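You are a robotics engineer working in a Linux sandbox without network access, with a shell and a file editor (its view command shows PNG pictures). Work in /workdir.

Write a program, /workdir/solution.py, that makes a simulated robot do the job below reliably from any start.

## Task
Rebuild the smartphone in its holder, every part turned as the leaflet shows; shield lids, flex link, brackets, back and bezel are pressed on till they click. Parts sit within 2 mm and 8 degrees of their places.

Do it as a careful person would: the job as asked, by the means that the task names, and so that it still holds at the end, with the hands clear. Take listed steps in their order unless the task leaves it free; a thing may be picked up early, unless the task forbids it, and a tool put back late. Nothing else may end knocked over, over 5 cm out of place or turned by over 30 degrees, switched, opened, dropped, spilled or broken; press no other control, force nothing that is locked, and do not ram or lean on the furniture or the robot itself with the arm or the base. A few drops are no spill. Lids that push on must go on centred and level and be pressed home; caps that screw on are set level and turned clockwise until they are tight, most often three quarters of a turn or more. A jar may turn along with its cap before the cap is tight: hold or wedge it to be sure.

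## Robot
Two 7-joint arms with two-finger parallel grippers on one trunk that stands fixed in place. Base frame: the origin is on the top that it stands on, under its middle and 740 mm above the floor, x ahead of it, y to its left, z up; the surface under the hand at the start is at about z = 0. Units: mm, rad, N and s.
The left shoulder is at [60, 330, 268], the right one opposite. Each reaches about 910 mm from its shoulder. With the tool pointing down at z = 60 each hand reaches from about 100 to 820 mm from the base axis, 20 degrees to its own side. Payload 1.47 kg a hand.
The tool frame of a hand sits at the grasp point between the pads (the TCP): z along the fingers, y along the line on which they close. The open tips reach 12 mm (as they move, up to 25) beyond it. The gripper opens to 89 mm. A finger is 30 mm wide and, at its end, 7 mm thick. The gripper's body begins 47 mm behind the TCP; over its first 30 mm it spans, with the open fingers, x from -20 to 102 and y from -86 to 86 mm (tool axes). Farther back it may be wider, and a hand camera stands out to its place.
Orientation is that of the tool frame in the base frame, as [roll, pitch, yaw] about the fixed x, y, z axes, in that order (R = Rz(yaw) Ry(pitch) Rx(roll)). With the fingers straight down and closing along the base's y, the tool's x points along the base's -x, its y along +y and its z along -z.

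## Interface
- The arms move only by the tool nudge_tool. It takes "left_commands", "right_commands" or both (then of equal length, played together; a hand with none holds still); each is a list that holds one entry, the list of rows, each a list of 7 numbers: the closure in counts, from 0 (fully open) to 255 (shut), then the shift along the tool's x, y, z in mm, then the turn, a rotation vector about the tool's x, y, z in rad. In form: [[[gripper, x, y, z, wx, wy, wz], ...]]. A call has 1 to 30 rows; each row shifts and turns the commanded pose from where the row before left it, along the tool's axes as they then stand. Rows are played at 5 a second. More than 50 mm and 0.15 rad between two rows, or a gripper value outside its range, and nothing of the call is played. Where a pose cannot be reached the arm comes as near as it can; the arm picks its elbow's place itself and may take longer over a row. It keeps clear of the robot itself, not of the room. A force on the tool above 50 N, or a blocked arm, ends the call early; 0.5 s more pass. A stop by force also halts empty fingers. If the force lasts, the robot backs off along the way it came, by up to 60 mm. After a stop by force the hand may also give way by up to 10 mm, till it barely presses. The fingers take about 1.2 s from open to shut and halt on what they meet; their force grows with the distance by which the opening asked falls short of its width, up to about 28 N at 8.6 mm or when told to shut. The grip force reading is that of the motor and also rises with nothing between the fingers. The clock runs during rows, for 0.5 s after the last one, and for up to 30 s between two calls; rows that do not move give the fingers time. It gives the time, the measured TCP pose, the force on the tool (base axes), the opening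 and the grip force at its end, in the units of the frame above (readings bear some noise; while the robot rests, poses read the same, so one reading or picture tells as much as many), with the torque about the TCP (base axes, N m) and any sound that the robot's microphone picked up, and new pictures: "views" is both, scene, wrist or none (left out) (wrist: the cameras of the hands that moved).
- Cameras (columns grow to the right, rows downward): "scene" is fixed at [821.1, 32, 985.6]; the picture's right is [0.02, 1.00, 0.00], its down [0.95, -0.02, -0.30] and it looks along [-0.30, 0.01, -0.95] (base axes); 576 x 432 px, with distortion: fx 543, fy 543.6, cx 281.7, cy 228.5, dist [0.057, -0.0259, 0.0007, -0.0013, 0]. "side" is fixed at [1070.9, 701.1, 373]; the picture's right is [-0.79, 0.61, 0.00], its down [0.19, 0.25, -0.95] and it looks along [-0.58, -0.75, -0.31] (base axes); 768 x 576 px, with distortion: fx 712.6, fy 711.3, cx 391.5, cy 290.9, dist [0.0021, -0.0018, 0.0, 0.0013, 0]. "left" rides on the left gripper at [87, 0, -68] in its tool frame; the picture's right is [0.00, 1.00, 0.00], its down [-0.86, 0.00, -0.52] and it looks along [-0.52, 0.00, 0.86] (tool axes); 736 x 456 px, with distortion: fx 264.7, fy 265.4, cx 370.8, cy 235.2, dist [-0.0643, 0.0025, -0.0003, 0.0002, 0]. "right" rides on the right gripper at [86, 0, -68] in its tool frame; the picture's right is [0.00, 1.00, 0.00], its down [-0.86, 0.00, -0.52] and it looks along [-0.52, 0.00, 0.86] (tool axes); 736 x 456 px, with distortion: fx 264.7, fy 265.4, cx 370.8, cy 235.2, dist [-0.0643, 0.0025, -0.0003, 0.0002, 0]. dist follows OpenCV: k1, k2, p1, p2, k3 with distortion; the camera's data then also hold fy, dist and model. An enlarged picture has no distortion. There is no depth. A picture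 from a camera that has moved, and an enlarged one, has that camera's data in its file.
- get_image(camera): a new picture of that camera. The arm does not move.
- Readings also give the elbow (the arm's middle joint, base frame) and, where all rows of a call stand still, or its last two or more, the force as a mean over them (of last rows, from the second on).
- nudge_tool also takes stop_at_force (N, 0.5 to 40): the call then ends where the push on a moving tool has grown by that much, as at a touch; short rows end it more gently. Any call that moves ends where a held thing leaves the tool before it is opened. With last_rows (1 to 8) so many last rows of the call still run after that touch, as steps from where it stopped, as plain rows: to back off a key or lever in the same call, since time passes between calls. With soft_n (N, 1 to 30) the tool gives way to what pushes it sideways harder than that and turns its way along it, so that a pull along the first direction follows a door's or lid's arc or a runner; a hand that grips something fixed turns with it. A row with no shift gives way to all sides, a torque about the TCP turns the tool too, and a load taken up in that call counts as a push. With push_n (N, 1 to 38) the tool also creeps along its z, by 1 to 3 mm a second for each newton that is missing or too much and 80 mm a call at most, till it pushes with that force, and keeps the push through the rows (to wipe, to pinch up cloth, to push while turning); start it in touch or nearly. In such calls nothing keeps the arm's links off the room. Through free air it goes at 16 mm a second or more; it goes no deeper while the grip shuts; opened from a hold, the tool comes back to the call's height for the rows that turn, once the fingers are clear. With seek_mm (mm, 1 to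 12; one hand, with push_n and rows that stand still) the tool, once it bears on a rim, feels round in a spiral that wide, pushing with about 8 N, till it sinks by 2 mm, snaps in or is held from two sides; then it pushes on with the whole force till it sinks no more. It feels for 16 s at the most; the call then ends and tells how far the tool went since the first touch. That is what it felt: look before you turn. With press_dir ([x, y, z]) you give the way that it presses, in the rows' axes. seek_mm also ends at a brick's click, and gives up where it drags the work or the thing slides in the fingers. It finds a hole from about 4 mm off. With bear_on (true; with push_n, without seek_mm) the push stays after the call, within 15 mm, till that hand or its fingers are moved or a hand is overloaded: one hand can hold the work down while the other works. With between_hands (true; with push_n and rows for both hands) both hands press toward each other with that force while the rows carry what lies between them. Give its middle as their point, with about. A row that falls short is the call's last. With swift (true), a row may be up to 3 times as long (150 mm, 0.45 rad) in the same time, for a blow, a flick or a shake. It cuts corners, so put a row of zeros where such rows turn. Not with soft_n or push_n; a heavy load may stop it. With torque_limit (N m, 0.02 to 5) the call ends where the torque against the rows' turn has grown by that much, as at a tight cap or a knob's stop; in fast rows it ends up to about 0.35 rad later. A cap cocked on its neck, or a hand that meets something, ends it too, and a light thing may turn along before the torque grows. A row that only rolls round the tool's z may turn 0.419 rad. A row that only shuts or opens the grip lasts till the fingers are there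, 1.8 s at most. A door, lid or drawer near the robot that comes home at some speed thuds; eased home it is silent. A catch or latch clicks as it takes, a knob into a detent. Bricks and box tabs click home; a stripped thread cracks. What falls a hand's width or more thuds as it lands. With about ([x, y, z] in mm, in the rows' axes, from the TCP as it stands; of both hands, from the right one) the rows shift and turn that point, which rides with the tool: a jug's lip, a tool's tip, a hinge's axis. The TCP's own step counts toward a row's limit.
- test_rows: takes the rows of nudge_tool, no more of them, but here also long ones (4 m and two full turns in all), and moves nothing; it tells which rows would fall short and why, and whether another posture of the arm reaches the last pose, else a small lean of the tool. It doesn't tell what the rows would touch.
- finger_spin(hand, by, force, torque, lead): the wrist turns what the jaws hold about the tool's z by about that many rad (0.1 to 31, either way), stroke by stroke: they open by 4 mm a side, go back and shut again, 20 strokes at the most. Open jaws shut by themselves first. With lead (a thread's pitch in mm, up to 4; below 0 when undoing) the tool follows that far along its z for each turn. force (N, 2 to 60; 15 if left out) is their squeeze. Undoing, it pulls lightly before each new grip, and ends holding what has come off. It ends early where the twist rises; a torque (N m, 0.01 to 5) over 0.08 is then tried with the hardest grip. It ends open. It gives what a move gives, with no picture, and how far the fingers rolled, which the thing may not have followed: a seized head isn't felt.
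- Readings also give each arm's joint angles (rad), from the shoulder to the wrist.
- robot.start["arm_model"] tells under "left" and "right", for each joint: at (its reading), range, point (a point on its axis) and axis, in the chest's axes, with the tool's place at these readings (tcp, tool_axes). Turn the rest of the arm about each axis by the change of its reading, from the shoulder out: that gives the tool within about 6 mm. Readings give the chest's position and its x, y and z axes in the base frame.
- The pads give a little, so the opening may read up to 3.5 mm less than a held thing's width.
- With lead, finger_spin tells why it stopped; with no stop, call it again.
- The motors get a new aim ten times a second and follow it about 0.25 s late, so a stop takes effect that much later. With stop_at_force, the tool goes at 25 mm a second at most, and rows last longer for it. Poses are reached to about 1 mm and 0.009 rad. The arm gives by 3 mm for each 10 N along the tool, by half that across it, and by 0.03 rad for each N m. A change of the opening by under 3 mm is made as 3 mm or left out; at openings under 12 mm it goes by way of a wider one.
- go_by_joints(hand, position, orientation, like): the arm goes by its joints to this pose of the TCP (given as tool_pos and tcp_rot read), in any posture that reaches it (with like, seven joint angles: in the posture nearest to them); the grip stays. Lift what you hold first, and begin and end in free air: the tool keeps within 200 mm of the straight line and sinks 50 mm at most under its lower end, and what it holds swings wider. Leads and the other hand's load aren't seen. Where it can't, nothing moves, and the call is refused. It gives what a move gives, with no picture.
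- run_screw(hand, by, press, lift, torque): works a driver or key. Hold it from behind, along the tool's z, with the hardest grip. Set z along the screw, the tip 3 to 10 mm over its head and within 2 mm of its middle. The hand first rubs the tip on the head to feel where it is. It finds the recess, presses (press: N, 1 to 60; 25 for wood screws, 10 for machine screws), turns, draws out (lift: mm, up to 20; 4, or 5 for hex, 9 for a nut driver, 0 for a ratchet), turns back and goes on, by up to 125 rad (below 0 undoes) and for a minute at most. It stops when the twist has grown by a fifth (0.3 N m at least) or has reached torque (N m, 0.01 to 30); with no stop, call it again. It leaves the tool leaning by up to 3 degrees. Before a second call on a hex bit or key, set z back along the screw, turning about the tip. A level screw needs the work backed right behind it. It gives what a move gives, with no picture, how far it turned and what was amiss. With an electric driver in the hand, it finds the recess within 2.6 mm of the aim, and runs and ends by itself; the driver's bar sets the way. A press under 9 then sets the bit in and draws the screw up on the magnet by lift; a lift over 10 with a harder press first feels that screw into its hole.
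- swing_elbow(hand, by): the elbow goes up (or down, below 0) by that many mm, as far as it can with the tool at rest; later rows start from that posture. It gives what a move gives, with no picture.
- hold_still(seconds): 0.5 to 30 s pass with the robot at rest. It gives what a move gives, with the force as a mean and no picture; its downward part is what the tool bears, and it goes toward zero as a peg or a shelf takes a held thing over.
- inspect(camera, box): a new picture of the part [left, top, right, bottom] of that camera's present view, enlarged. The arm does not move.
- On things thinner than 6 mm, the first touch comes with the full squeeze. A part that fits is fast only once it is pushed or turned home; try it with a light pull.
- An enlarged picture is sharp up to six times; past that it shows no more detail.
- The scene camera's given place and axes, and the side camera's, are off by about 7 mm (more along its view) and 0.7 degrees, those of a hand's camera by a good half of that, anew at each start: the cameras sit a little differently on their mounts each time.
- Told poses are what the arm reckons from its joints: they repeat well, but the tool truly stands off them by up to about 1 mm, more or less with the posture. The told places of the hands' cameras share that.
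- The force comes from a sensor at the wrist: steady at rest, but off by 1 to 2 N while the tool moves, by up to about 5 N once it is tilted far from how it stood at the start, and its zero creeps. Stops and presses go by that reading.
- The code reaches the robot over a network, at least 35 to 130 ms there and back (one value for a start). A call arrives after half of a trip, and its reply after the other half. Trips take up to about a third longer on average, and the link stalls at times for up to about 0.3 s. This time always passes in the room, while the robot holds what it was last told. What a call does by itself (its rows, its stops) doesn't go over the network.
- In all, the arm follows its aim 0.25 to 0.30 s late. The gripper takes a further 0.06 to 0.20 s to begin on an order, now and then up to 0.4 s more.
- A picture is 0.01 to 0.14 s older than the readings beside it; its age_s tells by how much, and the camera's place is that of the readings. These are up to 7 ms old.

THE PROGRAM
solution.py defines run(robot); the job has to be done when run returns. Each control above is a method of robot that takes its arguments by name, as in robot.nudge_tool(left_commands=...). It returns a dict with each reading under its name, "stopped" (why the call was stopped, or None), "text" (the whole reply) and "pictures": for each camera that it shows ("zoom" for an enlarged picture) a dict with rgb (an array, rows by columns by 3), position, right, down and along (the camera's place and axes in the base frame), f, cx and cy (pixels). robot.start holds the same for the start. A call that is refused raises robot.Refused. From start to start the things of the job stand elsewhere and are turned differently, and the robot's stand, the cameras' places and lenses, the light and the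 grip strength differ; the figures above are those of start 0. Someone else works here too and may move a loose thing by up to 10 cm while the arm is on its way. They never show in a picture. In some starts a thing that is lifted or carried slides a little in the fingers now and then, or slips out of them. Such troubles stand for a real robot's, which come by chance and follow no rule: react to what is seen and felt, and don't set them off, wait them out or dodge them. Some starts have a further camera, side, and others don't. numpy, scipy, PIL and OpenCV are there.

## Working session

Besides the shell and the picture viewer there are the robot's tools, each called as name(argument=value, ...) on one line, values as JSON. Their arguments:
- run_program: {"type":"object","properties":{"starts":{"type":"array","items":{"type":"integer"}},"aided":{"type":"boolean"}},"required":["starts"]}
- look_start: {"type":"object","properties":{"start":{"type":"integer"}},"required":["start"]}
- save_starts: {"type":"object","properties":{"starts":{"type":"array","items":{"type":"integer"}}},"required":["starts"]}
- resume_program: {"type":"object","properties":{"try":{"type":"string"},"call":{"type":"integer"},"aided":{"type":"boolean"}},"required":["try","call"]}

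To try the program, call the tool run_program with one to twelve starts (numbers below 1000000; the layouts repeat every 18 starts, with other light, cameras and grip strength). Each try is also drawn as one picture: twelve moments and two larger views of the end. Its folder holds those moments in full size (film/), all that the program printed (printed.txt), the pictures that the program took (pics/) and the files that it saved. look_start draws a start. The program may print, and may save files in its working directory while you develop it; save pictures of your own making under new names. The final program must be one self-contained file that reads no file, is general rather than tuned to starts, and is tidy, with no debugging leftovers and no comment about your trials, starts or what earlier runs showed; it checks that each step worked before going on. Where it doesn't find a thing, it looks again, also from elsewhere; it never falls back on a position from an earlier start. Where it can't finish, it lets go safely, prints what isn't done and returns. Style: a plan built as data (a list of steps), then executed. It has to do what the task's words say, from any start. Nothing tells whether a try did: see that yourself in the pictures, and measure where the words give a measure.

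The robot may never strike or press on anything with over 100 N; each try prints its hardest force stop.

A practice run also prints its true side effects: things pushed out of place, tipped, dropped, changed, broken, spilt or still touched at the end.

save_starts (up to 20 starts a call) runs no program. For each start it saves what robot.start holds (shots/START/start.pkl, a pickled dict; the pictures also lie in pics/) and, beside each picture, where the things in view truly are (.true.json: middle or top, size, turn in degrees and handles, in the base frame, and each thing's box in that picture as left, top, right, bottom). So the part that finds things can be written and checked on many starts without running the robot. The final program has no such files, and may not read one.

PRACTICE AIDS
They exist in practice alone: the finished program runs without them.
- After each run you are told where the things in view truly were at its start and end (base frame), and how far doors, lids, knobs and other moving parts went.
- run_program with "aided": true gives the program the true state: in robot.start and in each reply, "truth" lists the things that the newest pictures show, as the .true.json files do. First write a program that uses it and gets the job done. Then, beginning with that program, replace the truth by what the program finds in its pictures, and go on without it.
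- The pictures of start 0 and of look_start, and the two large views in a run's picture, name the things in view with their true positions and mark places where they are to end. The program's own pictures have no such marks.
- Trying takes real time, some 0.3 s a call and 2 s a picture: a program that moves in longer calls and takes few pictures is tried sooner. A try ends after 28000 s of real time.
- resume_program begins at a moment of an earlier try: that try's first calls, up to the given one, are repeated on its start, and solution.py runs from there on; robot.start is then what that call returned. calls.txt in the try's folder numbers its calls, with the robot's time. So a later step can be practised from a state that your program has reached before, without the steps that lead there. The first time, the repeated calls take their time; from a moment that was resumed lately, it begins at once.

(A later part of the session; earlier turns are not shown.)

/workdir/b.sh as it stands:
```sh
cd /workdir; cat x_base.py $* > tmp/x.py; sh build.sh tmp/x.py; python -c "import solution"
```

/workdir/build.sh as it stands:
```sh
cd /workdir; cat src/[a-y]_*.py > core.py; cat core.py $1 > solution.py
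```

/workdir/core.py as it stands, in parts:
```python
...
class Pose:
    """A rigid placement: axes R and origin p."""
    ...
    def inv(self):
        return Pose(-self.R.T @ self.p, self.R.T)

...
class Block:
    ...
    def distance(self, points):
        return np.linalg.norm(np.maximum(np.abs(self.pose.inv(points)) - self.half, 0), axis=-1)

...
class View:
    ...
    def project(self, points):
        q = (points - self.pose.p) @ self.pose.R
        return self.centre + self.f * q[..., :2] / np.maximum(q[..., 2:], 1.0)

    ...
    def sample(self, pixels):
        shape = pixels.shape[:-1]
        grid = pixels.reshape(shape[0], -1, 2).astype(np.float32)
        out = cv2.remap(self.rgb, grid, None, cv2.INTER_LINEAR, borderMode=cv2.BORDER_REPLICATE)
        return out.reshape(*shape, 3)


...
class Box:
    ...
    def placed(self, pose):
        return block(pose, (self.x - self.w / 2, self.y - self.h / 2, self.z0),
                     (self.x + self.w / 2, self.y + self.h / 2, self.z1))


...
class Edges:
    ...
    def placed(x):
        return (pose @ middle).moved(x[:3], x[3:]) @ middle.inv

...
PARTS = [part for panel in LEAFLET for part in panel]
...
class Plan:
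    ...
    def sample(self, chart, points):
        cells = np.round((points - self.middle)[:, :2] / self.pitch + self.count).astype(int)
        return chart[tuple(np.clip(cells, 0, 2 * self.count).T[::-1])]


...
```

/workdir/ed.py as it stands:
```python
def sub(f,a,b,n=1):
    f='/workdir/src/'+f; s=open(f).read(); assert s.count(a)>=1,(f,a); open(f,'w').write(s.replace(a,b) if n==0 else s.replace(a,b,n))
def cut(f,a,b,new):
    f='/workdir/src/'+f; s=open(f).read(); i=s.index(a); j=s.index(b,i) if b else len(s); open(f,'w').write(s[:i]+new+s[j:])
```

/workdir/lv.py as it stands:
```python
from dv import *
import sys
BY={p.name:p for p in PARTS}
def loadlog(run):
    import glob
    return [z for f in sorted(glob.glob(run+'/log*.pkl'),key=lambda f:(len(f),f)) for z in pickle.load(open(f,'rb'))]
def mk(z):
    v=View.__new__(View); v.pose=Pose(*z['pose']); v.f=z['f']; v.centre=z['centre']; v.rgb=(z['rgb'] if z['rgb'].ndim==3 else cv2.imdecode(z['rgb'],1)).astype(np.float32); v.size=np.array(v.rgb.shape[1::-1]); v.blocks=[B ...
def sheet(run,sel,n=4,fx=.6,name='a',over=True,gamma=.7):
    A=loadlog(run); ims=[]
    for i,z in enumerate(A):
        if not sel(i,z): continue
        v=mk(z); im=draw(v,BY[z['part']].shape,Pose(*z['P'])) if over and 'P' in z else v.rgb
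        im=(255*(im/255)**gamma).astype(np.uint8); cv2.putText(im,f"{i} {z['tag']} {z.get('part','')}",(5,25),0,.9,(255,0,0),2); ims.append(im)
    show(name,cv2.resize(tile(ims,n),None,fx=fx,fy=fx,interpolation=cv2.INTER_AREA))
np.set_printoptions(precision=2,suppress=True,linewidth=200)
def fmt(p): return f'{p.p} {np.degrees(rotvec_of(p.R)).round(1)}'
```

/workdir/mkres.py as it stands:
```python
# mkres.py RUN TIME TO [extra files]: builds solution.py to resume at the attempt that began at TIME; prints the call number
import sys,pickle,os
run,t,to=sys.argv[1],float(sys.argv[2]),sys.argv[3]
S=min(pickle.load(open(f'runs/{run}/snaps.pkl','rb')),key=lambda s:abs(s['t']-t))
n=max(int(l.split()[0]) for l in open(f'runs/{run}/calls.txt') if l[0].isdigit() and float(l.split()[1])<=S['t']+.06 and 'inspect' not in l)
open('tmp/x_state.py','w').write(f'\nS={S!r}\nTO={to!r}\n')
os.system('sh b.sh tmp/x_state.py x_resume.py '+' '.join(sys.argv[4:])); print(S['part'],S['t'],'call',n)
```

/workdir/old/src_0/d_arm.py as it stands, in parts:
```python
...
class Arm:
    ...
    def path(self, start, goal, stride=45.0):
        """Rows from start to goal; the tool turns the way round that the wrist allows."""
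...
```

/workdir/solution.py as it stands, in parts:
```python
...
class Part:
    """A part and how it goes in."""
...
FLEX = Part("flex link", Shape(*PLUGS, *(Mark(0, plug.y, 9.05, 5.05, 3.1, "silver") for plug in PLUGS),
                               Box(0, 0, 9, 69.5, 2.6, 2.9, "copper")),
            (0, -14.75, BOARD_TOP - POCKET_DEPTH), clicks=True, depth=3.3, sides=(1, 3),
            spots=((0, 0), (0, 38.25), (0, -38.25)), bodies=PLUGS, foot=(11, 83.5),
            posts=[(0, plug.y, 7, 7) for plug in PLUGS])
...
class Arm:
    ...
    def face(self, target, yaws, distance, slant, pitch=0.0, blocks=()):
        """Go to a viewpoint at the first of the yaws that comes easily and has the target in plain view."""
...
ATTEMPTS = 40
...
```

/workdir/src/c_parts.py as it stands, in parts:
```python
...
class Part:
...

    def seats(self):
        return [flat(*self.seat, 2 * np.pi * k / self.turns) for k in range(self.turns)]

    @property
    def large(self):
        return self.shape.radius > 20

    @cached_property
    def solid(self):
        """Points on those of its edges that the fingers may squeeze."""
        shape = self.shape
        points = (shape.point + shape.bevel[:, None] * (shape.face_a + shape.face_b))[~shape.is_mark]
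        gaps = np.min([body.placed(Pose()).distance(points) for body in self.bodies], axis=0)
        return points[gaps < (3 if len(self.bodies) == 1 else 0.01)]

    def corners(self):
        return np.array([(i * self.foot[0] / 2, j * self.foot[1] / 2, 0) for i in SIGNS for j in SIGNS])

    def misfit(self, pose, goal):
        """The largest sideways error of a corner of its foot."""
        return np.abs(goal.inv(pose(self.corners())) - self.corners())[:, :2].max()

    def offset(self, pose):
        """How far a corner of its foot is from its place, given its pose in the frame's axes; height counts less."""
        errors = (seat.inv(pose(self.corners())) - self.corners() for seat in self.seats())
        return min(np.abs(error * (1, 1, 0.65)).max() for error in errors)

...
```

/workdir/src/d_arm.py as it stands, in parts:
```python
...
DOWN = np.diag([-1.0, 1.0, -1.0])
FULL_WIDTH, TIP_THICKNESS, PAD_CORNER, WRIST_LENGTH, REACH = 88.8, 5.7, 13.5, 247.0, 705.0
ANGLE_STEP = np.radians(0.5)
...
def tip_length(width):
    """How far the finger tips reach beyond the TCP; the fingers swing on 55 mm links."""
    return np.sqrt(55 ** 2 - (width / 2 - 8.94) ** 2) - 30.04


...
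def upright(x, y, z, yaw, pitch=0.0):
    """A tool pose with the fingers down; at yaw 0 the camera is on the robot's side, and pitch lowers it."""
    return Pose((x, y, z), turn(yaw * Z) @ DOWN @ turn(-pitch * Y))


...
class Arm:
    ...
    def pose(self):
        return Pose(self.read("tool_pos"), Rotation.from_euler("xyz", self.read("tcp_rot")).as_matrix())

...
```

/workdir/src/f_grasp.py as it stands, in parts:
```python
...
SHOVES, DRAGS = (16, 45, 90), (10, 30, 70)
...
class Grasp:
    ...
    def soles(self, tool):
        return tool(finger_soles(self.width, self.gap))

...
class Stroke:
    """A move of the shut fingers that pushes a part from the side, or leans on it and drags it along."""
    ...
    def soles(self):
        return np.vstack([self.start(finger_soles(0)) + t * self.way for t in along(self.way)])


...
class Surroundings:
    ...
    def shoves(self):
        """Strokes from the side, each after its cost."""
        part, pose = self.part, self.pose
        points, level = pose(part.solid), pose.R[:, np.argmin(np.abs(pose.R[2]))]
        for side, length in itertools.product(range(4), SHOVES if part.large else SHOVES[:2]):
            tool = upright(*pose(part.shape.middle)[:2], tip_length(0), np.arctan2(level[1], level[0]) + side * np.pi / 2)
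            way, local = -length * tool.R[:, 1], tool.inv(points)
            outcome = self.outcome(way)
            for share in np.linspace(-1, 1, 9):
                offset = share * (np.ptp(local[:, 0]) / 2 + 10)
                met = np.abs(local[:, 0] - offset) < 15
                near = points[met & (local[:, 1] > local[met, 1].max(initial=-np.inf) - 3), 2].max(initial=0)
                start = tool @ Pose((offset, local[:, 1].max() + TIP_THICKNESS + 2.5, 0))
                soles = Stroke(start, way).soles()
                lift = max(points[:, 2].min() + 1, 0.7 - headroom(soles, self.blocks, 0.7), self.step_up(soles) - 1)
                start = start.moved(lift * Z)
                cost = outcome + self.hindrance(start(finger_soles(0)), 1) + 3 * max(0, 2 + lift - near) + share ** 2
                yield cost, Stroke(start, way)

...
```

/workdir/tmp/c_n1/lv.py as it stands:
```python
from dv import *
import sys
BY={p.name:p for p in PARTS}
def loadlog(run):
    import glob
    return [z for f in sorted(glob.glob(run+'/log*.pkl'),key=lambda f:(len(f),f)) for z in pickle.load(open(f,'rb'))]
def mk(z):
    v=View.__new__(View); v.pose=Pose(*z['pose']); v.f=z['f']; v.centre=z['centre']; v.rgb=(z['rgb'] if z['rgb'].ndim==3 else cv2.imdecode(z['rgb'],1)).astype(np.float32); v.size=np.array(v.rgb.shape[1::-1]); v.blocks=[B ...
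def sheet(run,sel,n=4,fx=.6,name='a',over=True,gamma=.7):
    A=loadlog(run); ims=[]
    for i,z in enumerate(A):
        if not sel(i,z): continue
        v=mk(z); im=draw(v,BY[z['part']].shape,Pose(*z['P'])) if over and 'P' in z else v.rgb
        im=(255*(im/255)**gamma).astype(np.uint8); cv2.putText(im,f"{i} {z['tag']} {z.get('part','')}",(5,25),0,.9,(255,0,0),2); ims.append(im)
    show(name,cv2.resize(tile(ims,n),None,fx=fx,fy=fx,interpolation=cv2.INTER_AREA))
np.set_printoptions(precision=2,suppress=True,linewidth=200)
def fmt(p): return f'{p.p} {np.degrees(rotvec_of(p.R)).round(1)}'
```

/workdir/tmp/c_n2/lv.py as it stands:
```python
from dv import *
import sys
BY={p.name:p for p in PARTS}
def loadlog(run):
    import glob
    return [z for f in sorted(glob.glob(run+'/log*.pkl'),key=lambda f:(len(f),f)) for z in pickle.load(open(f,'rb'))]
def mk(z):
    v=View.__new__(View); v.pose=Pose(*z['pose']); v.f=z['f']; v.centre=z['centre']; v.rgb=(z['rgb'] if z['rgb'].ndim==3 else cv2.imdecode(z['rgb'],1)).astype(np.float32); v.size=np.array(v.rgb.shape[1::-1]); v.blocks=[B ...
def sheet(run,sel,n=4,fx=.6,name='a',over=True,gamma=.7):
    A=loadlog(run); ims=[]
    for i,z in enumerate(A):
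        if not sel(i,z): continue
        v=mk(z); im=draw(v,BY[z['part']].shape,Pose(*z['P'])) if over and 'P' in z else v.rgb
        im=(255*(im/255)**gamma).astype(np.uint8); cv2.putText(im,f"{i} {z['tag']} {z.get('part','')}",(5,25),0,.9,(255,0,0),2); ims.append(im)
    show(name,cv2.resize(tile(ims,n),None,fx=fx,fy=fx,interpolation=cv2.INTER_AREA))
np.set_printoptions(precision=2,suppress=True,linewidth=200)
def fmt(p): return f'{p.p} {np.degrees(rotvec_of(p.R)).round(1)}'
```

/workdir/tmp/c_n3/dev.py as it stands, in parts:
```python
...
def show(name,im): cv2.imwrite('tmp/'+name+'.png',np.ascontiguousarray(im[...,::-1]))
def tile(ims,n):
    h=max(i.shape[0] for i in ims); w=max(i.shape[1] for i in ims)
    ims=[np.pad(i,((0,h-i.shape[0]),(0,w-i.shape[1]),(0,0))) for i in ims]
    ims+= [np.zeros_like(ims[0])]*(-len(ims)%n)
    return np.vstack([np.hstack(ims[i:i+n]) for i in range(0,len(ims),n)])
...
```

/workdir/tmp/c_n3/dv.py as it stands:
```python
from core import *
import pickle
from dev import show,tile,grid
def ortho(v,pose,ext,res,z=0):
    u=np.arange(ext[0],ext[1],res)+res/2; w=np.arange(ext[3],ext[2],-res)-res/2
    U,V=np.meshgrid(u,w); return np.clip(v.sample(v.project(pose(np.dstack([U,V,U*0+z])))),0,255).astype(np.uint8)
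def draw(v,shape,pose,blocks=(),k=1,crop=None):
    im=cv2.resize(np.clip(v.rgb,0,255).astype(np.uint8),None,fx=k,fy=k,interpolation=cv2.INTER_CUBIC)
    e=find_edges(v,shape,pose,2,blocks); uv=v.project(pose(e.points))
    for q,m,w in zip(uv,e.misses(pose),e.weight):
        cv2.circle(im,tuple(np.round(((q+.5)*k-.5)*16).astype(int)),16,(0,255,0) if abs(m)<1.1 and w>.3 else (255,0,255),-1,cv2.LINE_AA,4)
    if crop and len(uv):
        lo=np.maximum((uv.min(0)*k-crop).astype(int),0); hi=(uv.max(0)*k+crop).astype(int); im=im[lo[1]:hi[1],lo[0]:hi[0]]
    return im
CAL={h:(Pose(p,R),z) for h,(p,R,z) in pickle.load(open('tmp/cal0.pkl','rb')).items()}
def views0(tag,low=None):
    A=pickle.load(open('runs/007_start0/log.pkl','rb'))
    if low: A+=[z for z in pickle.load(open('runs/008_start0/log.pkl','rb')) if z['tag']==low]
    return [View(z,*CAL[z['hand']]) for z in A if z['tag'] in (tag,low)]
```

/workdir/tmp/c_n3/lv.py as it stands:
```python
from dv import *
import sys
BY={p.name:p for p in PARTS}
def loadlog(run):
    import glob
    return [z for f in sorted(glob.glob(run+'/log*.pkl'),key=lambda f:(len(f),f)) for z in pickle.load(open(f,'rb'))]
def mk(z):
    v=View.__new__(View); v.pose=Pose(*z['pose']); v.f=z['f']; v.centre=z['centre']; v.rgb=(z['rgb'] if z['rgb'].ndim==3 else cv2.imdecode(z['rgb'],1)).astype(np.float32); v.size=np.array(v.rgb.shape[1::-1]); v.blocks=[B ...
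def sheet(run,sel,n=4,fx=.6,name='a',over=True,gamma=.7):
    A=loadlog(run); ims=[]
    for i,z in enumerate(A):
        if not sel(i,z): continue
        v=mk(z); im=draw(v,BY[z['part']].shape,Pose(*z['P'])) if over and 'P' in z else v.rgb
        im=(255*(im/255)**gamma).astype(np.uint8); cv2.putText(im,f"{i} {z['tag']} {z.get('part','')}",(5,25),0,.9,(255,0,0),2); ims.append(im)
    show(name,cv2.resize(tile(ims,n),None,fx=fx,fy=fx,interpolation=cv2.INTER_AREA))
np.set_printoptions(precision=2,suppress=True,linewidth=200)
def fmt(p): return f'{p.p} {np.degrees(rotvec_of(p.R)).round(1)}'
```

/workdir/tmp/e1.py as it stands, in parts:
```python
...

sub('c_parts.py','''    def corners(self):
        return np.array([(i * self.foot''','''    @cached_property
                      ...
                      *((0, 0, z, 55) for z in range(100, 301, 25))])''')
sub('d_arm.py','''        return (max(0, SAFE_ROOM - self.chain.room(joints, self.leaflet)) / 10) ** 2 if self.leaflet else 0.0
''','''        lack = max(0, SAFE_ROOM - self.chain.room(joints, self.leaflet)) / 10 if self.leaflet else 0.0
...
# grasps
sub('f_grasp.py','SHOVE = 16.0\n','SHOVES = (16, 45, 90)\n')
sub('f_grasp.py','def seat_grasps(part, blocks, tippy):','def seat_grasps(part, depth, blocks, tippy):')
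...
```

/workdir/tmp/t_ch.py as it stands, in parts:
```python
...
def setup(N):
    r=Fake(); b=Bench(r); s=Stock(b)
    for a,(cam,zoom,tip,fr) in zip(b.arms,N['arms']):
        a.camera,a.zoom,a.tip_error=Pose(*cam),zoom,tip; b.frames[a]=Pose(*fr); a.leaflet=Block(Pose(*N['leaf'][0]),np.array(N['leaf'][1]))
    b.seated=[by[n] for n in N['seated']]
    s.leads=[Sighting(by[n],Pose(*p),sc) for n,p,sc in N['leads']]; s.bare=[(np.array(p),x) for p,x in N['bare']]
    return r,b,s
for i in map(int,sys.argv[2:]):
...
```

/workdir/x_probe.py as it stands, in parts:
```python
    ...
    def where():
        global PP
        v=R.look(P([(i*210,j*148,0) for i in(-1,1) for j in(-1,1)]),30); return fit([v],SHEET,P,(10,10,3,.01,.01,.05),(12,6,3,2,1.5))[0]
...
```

```bash
cd /workdir && cat > tmp/e.py <<'E'
from ed import *
cut('f_grasp.py','        points, level = pose(part.solid), pose.R','                soles = Stroke(start, way).soles()','''        points, level = pose(part.edges), pose.R[:, np.argmin(np.abs(pose.R[2]))]
        bottom = points[:, 2].min()
        for side, length in itertools.product(range(4), SHOVES if part.large else SHOVES[:2]):
            tool = upright(*pose(part.shape.middle)[:2], tip_length(0), np.arctan2(level[1], level[0]) + side * np.pi / 2)
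            way, (x, y, _) = -length * tool.R[:, 1], tool.inv(points).T
            outcome, behind = self.outcome(way), np.max(y + np.where(points[:, 2] > bottom + 8, RIB_THICKNESS, TIP_THICKNESS))
            for share in np.linspace(-1, 1, 9):
                offset = share * (np.ptp(x) / 2 + 10)
                met = np.abs(x - offset) < 15
                near = points[met & (y > y[met].max(initial=-np.inf) - 3), 2].max(initial=0)
                start = tool @ Pose((offset, behind + 2.5, 0))
''')
sub('f_grasp.py','lift = max(points[:, 2].min() + 1, 0.7','lift = max(bottom + 1, 0.7')
sub('d_arm.py','FULL_WIDTH, TIP_THICKNESS, PAD_CORNER, WRIST_LENGTH, REACH = 88.8, 5.7, 13.5, 247.0, 705.0','FULL_WIDTH, TIP_THICKNESS, RIB_THICKNESS, PAD_CORNER = 88.8, 5.7, 12.0, 13.5\nWRIST_LENGTH, REACH = 247.0, 705.0')
cut('c_parts.py','''    @cached_property
    def solid''','    def corners','''    @cached_property
    def edges(self):
        shape = self.shape
        return (shape.point + shape.bevel[:, None] * (shape.face_a + shape.face_b))[~shape.is_mark]

    @cached_property
    def solid(self):
        """Points on those of its edges that the fingers may squeeze."""
        gaps = np.min([body.placed(Pose()).distance(self.edges) for body in self.bodies], axis=0)
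        return self.edges[gaps < (3 if len(self.bodies) == 1 else 0.01)]

''')
E
PYTHONPATH=$PYTHONPATH:. python tmp/e.py && sh b.sh x_none.py && python chk.py; sed -i "s/^    return r,b,s$/    s.stands={by[n]:Pose(*p) for n,p in N['stands'].items()}\n    if run=='049_start71': s.stands[FLEX]=Pose(*A[193]['P'])\n    return r,b,s/" tmp/t_ch.py; PYTHONPATH=$PYTHONPATH:. python tmp/t_ch.py 049_start71 193 199 209 391 396 463 467 472 2>&1 | cut -c1-220
```

```text
unknown attrs ['Refused', 'exc_info', 'go_by_joints', 'nudge_tool', 'process_time', 'sliding_window_view', 'stride_tricks', 'sub', 'time']
unused []
--- 193 clutter [480.56 309.76  14.61] 0
 choose left costs [0.0, -4.0] 2.57 w 11 tool [-0.   30.75 24.55] [127.3 127.3   0. ] seat True lift 2.4 -4.0 tips False
[0]      TEXT 0.0 
    G [511.26 309.73  37.74] [180.   -0.1   0.2] cpu 0.4
--- 199 clutter [480.23 317.14   9.24] 67
 choose left costs [8.01, 7.63] SHOVE [480.05 299.12  28.8 ] [180.   -0.9   0. ] [ 0.17 16.   -0.  ]
[1]--- 209 clutter [480.25 317.04   8.99] 66
 choose left costs [8.65, 7.66] SHOVE [480.09 298.97  28.54] [180.   -0.8   0. ] [ 0.14 16.   -0.  ]
[2]--- 391 clutter [480.83 319.29   9.29] 93
 choose left costs [7.45, 6.64] SHOVE [480.71 303.51  28.83] [180.   -0.7   0. ] [ 0.13 16.   -0.  ]
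[3]--- 396 clutter [480.82 319.19   8.74] 92
 choose left costs [8.39, 6.56] SHOVE [480.67 303.32  28.41] [180.   -0.9   0. ] [ 0.16 16.   -0.  ]
[4]--- 463 clutter [476.38 324.41   6.12] 179
 choose left costs [16.6, 3.15] SHOVE [426.5  332.57  29.77] [ 126.8 -127.8   -0. ] [16.   -0.13 -0.  ]
[5]--- 467 clutter [476.21 324.53   5.35] 179
 choose left costs [16.84, 3.17] SHOVE [426.32 332.69  28.93] [ 126.8 -127.8   -0. ] [16.   -0.13 -0.  ]
[6]--- 472 clutter [ 424.95 -265.93    5.75] 178
 choose right costs [0.39] 0.19 w 11.0 tool [ -0.75 -36.44 -24.68] [-19.1 -16.6 -88.4] seat False lift 0.0 0.0 tips True
[7]    G [ 423.37 -229.47   31.86] [112.  116.9 -22.7] cpu 0.1
```

```bash
cd /workdir
python - <<'E'
import sys; sys.path.insert(0,'.')
from lv import loadlog
import numpy as np
A=loadlog('runs/049_start71'); p,R=A[193]['P']
open('tmp/x_fl.py','w').write(f'''
S['stands']['flex link']=({np.array(p).tolist()},{np.array(R).tolist()})
_p2=make_plan
def make_plan(bench,stock):
    stock.whereabouts[FLEX]=np.array({np.array(p).tolist()})
    return _p2(bench,stock)
''')
E
python mkres.py 049_start71 1168.6 "flex link" tmp/x_fl.py; tail -8 solution.py; cat b.sh
```

```text
flex link 1168.6 call 887
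_run=run
def run(robot): _run(Proxy(robot))

S['stands']['flex link']=([480.5661741363843, 309.76428233330313, 13.10960591797209],[[-0.0009966435143308084, 0.9999965421075492, -0.002433613496381952], [-0.9999995032377876, -0.0009966039871039643, 1.7454818307132954e-05], [1.5029409036677355e-05, 0.002433629683686187, 0.9999970386059548]])
_p2=make_plan
def make_plan(bench,stock):
    stock.whereabouts[FLEX]=np.array([480.5661741363843, 309.76428233330313, 13.10960591797209])
    return _p2(bench,stock)
cd /workdir; cat x_base.py $* > tmp/x.py; sh build.sh tmp/x.py; python -c "import solution"
```

resume_program(try="049_start71", call=887)

```text
start 71: the program ran to its end; ended at 1529 s after 211 calls; force stops 0; side effects: none; picture: runs/050_start71/film.png
truly, at the start (base frame, mm): clamped phone frame middle [522.0, 80.0, 18.0], turned -96.0 degrees; main camera middle [350.0, 195.0, 7.0], turned 180.0 degrees; wide camera middle [350.0, 100.0, 7.0], turned -178.0 degrees; front camera middle [504.0, -183.0, 7.0], turned -104.0 degrees; earpiece middle [648.0, 146.0, 7.0], turned -19.0 degrees; ringer module middle [657.0, 494.0, 7.0], turned 139.0 degrees; headphone jack middle [512.0, 248.0, 7.0], turned 12.0 degrees; vibration unit middle [375.0, 308.0, 7.0], turned -70.0 degrees; antenna module middle [472.0, 179.0, 7.0], turned 104.0 degrees; fingerprint sensor middle [405.0, -197.0, 7.0], turned -36.0 degrees; green main board middle [530.0, -70.0, 15.0], turned 90.0 degrees; blue charging board middle [546.0, 240.0, 16.0], turned 90.0 degrees; smartphone battery middle [565.0, -170.0, 16.0], turned 90.0 degrees; large shield lid middle [610.0, -30.0, 15.0], turned 90.0 degrees; small shield lid middle [610.0, -90.0, 15.0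], turned 90.0 degrees; main flex link middle [480.0, 310.0, 14.0], turned 90.0 degrees
truly, at the end (base frame, mm): clamped phone frame middle [522.0, 80.0, 18.0], turned -96.0 degrees; main camera middle [583.0, 94.0, 31.0], turned -96.0 degrees; wide camera middle [581.0, 78.0, 31.0], turned -95.0 degrees; front camera middle [580.0, 66.0, 31.0], turned -96.0 degrees; earpiece middle [579.0, 53.0, 31.0], turned 84.0 degrees; ringer module middle [468.0, 106.0, 31.0], turned 84.0 degrees; headphone jack middle [463.0, 67.0, 31.0], turned 84.0 degrees; vibration unit middle [485.0, 61.0, 31.0], turned -96.0 degrees; antenna module middle [506.0, 58.0, 31.0], turned 84.0 degrees; fingerprint sensor middle [526.0, 56.0, 31.0], turned -5.0 degrees; green main board middle [556.0, 76.0, 30.0], turned -96.0 degrees; blue charging board middle [465.0, 86.0, 31.0], turned -96.0 degrees; smartphone battery middle [508.0, 87.0, 31.0], turned -96.0 degrees; large shield lid middle [562.0, 89.0, 33.0], turned 84.0 degrees; small shield lid middle [559.0, 62.0, 33.0], turned 84.0 degrees; main flex link middle [508.0, 81.0, 33.0], turned -96.0 degrees
The phone is rebuilt.
real | 445 | cpu | 86 | 4 | setbacks | flex lin: fingers met something | flex lin:s now the measured one | flex lin:s now the measured one | flex lin:s now the measured one
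```

```bash
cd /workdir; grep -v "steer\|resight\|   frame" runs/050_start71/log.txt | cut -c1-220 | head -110
```

```text
== flex link 1168.6
[0][1]  close flex link [480.56 309.76  14.61] []
[2]  close flex link [480.56 309.76  14.61] [('flex link', ([480.33, 317.22,   9.55]), 66, (0.7), 0.0)]
 choose left costs [6.99, 7.69] 4.92 w 3.0 tool [-21.3   38.4   11.01] [-86.3  87.  -56.4] seat False lift 0.0 0.0 tips False
[3][4]  refit [ 0.25 -0.18 -0.  ] 0.8
  above wanted 4.51
SETBACK the fingers met something
== flex link 1202.4
[5][6][7]  close flex link [480.33 317.22   9.55] [('flex link', ([480.33, 317.21,   9.73]), 67, (0.71), (0.05))]
 choose left costs [7.95, 7.65] SHOVE [480.1  299.17  29.04] [180.   -1.1   0. ] [ 0.2 16.  -0. ]
[8]  shoved [ 0.3  15.83 -0.76] -0.72 [-0.5 -0.3  0.6] None
== flex link 1236.3
[9][10]  close flex link [480.5  330.7    9.73] []
[11]  close flex link [480.5  330.7    9.73] [('flex link', ([480.35, 326.71,   5.45]), 180, (0.84), (0.0))]
 choose left costs [21.45, 4.12] SHOVE [530.38 333.93  29.17] [127.9 126.6   0. ] [-16.     0.17  -0.  ]
[12]  shoved [-6.18 -0.03  1.18] 1.04 [0.1 0.  2.8] stopped in row 6 (left hand): the force on the tool changed by as much as was asked; the commanded pose now lies on the row's line, as far along as the tool got
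== flex link 1267.0
[13][14]  close flex link [476.65 326.75   5.45] []
[15]  close flex link [476.65 326.75   5.45] [('flex link', ([474.5 , 326.82,   5.83]), 180, (0.82), (0.0))]
 choose left costs [5.26, 7.13] 5.02 w 11.0 tool [  0.14  52.7  -21.55] [  0.2  -0.4 -90. ] seat False lift 0.0 0.0 tips False
[16][17]  refit [-0.22 -0.03 -0.  ] 0.95
  touch True -0.25 [-0.8 -0.3  3.6]
  depth error -0.5
  shut 11.2 18.2 [-0.6 -2.2  3.4]
 aside 11.06 [ 455.69 -213.94   29.5 ] [ 133.  -121.3    0. ] [0. 0. 0.]
  down True [-0.09  0.14  0.  ] [-0.5  0.2  2.2] [ 0.92  0.94  0.03  1.21 -0.03  0.99 -0.52]
== flex link 1311.4
[18][19]  close flex link [ 461.13 -265.83    5.47] []
[20]  close flex link [ 461.13 -265.83    5.47] [('flex link', ([ 461.59, -265.74,    5.58]), 178, (0.74), 0.0)]
 choose right costs [0.19] 0.19 w 11.0 tool [ -0.75 -36.43 -24.68] [-19.1 -16.6 -88.4] seat False lift 0.0 0.0 tips True
[21][22]  refit [-0.42  0.85 -0.  ] 0.93
  touch True 0.96 [-1.5  0.4  2.9]
  depth error -1.16
  shut 10.8 15.1 [-1.2  0.3  2.9]
 aside 7.69 [ 472.05 -258.58   73.17] [ 85.7 -68.3  73.6] [-24.58  94.87  -0.  ]
      TEXT 1353.1 stopped (right hand): the held thing left the tool; the commanded pose is now the measured one
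SETBACK the right arm was stopped: stopped (right hand): the held thing left the tool; the commanded pose is now the measured one
== flex link 1356.7
[23]comb [ 432.9  -292.47    4.02] [(([ 429., -324.,    6.]), 168, (0.91), 0.0), (([ 429., -324.,    5.]), 180, (0.89), 0.0), (([ 429., -325.,    5.]), 173, (0.88), 0.0), (([ 429., -324.,    5.]), 155, (0.79), 0.0), (([ 
[24][25][26]  close flex link [ 428.61 -324.11    5.81] [('flex link', ([ 428.75, -324.17,    5.27]), 180, (0.74), 0.0)]
 choose right costs [0.1] 0.1 w 11.0 tool [ -0.02 -36.47 -24.84] [-18.  -17.9 -88.7] seat False lift 0.0 0.0 tips True
[27][28]  refit [ 0.27 -0.13  0.  ] 0.92
  touch True 1.05 [-2.   0.6  3.9]
  depth error -1.24
  shut 10.8 18.6 [-2.   2.1  4.3]
 aside 7.93 [ 474.34 -273.83   73.78] [-71.8 -78.  -61.7] [  8.19 -97.66  -0.  ]
      TEXT 1400.1 stopped (right hand): the held thing left the tool; the commanded pose is now the measured one
SETBACK the right arm was stopped: stopped (right hand): the held thing left the tool; the commanded pose is now the measured one
== flex link 1403.1
[29]comb [ 373.26 -274.85    4.02] [(([ 374., -263.,    5.]), 175, (0.91), 0.0), (([ 374., -264.,    6.]), 175, (0.9), 0.0), (([ 374., -263.,    5.]), 180, (0.9), 0.0), (([ 374., -264.,    5.]), 159, (0.85), 0.0), (([ 37
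[30][31][32]  close flex link [ 373.93 -262.87    4.87] [('flex link', ([ 374.14, -263.45,    5.73]), 180, (0.72), 0.0)]
 choose right costs [0.1] 0.1 w 11.0 tool [ -0.01 -36.5  -24.85] [-18.  -18.  -88.7] seat False lift 0.0 0.0 tips True
[33][34]  refit [ 0.04  0.86 -0.  ] 0.97
  touch True 0.66 [-1.5  0.6  3.7]
  depth error -0.88
  shut 10.8 16.6 [-1.9  0.5  4. ]
 aside 8.03 [ 471.69 -258.53   73.91] [ 85.7 -68.3  73.6] [-21.89  95.52  -0.  ]
      TEXT 1446.1 stopped (right hand): the held thing left the tool; the commanded pose is now the measured one
SETBACK the right arm was stopped: stopped (right hand): the held thing left the tool; the commanded pose is now the measured one
== flex link 1449.0
[35]comb [ 415.03 -295.6     4.02] [(([ 398., -321.,    5.]), 0, (0.84), 0.0), (([ 399., -321.,    6.]), 13, (0.83), 0.0), (([ 399., -321.,    4.]), 9, (0.81), 0.0), (([ 398., -321.,    6.]), 24, (0.8), 0.0), (([ 398., -
[36][37][38]  close flex link [ 398.31 -320.81    5.09] [('flex link', ([ 398.58, -320.66,    5.69]), 0, (0.81), 0.0)]
 choose right costs [0.0, -11.95] 2.57 w 11 tool [-0.   30.75 24.55] [ 127.3 -127.3   -0. ] seat True lift 2.4 -4.0 tips False
[39][40]  refit [ 0.31 -0.01 -0.  ] 0.96
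  touch True -0.17 [-1.3  1.   3.5]
  depth error -0.53
[41]  refit [ 0.11 -0.32 -0.  ] 0.83
  shut 10.8 16.2 [-1.5  0.6  3.7]
  held [-0.34  0.08 -0.  ] [ 0.1  -0.04 -0.25] 0.89 10.8
[42]  held [ 0.55  0.01 -0.  ] [-0.06 -0.37  0.02] 0.75 10.8
     force 2.3
     down [-0.29 -0.24  2.23] 0.35 eased [-0.18 -0.33  2.23]
     seen [-0.04 -0.12  2.25] 0.13
[46]  seat flex link [ 0.03 -0.05  1.15] [0.2 0.2 0. ] 0.83 0.68
     touch 1.37 [0.  0.4 2.5]
      TEXT 1524.1 heard: snap
     press -0.01 [-2.8 -3.1 15.4] True 
```

```bash
cd /workdir && cat lv.py | head -40; ls tmp/leaf*.png; cat > tmp/sym.py <<'E'
from lv import *
ims=[]
for run in ('runs/049_start66','runs/049_start70'):
  A=loadlog(run)
  for p in PARTS:
    if p.turns==1: continue
    z=[z for z in A if z['tag']=='refit' and z['part']==p.name][0]
    v=mk(z); P=Pose(*z['P']); h=p.shape.radius+4; g=np.linspace(-h,h,230); x,y=np.meshgrid(g,-g)
    im=v.sample(v.project(P(np.dstack([x,y,0*x+p.shape.size[2]])))); im=np.ascontiguousarray(np.clip(im,0,255).astype(np.uint8))
    cv2.putText(im,p.name,(5,14),0,.45,(255,0,0),1); ims.append(im)
show('a',tile(ims,8)); print(len(ims))
E
PYTHONPATH=$PYTHONPATH:. python tmp/sym.py
```

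```text
from dv import *
import sys
BY={p.name:p for p in PARTS}
def loadlog(run):
    import glob
    return [z for f in sorted(glob.glob(run+'/log*.pkl'),key=lambda f:(len(f),f)) for z in pickle.load(open(f,'rb'))]
def mk(z):
    v=View.__new__(View); v.pose=Pose(*z['pose']); v.f=z['f']; v.centre=z['centre']; v.rgb=(z['rgb'] if z['rgb'].ndim==3 else cv2.imdecode(z['rgb'],1)).astype(np.float32); v.size=np.array(v.rgb.shape[1::-1]); v.blocks=[Block(Pose(p,R),h) for p,R,h in z.get('blocks',[])]; v.tool=Pose(*z['tool']); return v
def sheet(run,sel,n=4,fx=.6,name='a',over=True,gamma=.7):
    A=loadlog(run); ims=[]
    for i,z in enumerate(A):
        if not sel(i,z): continue
        v=mk(z); im=draw(v,BY[z['part']].shape,Pose(*z['P'])) if over and 'P' in z else v.rgb
        im=(255*(im/255)**gamma).astype(np.uint8); cv2.putText(im,f"{i} {z['tag']} {z.get('part','')}",(5,25),0,.9,(255,0,0),2); ims.append(im)
    show(name,cv2.resize(tile(ims,n),None,fx=fx,fy=fx,interpolation=cv2.INTER_AREA))
np.set_printoptions(precision=2,suppress=True,linewidth=200)
def fmt(p): return f'{p.p} {np.degrees(rotvec_of(p.R)).round(1)}'
tmp/leaf_a.png
tmp/leaf_b.png
30
```

View /workdir/tmp/a.png

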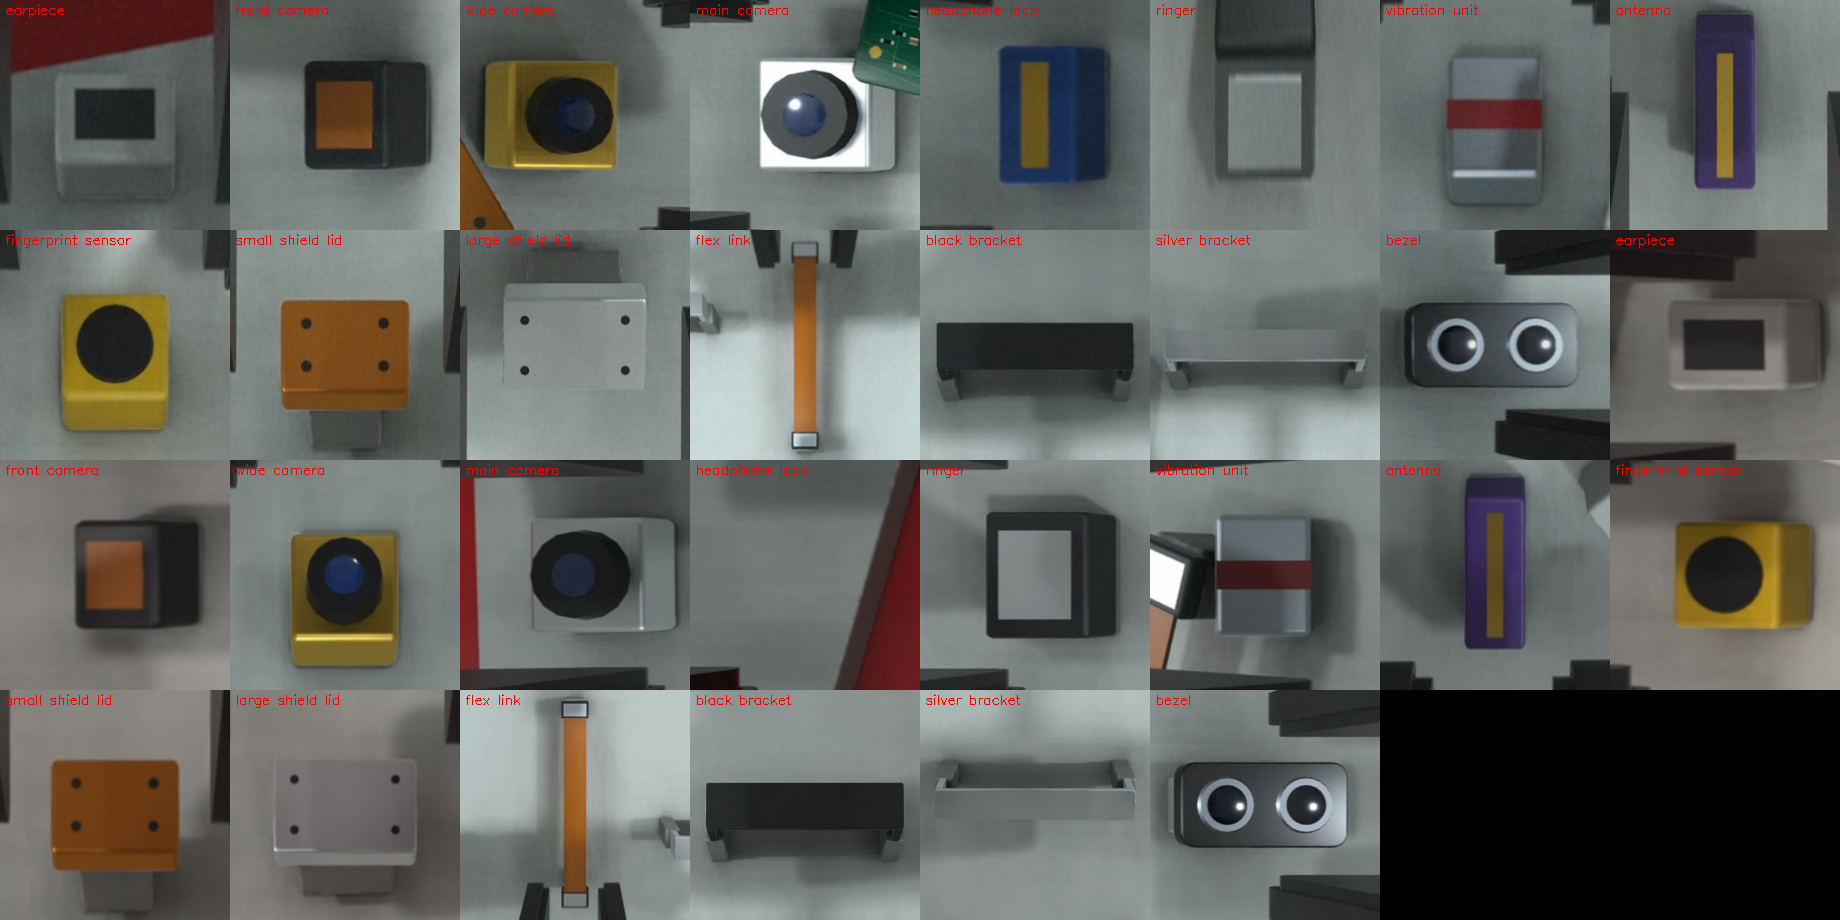

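```bash
cd /workdir && sh b.sh x_none.py && python chk.py && PYTHONPATH=$PYTHONPATH:. timeout 500 python tmp/t_mock.py 2>&1 | cut -c1-160 | tail -40; rm -rf old/src_0730; cp -r src old/src_0730; ps aux | grep -c "python"; df -h /workdir | tail -1; du -sh runs
```

```text
unknown attrs ['Refused', 'exc_info', 'go_by_joints', 'nudge_tool', 'process_time', 'sliding_window_view', 'stride_tricks', 'sub', 'time']
unused []
  swept None [ 0.84  0.7  -0.6   2.11 -1.43  1.06  2.69] [0. 0. 0.]
  cpu 4.1
===== battery 180
 choose left costs [0.12] 0.1 w 42.0 tool [  0.   -26.26 -22.51] [-18.  -18.  -88.7] seat False lift 0.0 0.0 tips True
[5]  cpu 0.2
 aside 16.57 [519.92 403.5   53.96] [-93.7 -61.6 -80.5] [-38.84 -89.97  -0.  ]
  down False [ 0.  0. -8.] [0. 0. 0.] [ 0.65  0.57 -0.3   2.3  -1.49  1.27  2.84]
  swept None [ 0.65  0.57 -0.3   2.3  -1.49  1.27  2.84] [0. 0. 0.]
  cpu 3.1
===== main board 180
 choose left costs [2.7] 2.7 w 54.0 tool [  0.     6.8  -20.24] [ 18.  -18.   88.7] seat False lift 0.0 0.0 tips True
[6]  cpu 0.2
 aside 18.34 [558.95 398.11  28.05] [-103.6  -65.5  -74.7] [-41.99 -88.55  -0.  ]
  down False [ 0. -0. -8.] [0. 0. 0.] [ 0.84  0.59 -0.6   2.24 -1.41  0.94  2.69]
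  swept None [ 0.84  0.59 -0.6   2.24 -1.41  0.94  2.69] [0. 0. 0.]
  cpu 2.1
===== silver bracket 90
 choose left costs [0.5] 0.5 w 59.39999999999998 tool [ 0.   20.03 12.7 ] [ 69.3 -69.3  69.3] seat False lift 0.0 0.0 tips True
[7]  cpu 0.2
 aside 10.96 [534.09 226.49  28.05] [-117.4  -50.5  -84.7] [-0. -0. -0.]
  down False [ 0. -0. -8.] [0. 0. 0.] [ 0.66  0.48  0.    2.26 -1.53  1.24  2.72]
  cpu 2.0
===== silver bracket 180
 choose left costs [0.8] 0.8 w 8.6 tool [-26.81   0.   -23.21] [ -35.8    0.  -176.4] seat False lift 0.0 0.0 tips True
[8]  cpu 0.2
 aside 13.25 [555.41 390.64  54.03] [-95.2 -60.2 -81.8] [-41.99 -88.55  -0.  ]
  down False [ 0.  0. -8.] [0. 0. 0.] [ 0.92  0.71 -0.6   2.21 -1.39  1.07  2.77]
  swept None [ 0.92  0.71 -0.6   2.21 -1.39  1.07  2.77] [0. 0. 0.]
  cpu 2.1
===== back 0
 choose left costs [16.99, 14.17, 15.83] SHOVE [407.34  88.15  30.01] [ 127.5 -127.     0. ] [90.    0.36 -0.  ]
[9]  cpu 1.1
  shoved [90.    0.36  0.  ] 0.0 [0. 0. 0.] None
  cpu 1.2
===== small shield lid 0
 choose left costs [0.55, 0.02] 2.04 w 11 tool [ 9.   -0.   24.75] [180.  -0.   0.] seat True lift 0.0 -3.6 tips False
[10]  cpu 0.6
 aside 7.68 [397.58 223.28  29.99] [177.9 -27.5   0. ] [-0. -0. -0.]
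  down False [ 0.  0. -8.] [0. 0. 0.] [ 0.31 -0.1   0.    2.65  0.    0.59 -0.  ]
  cpu 1.1
2
/dev/vda        252G   11G   72G  13% /
8.5G	runs
```

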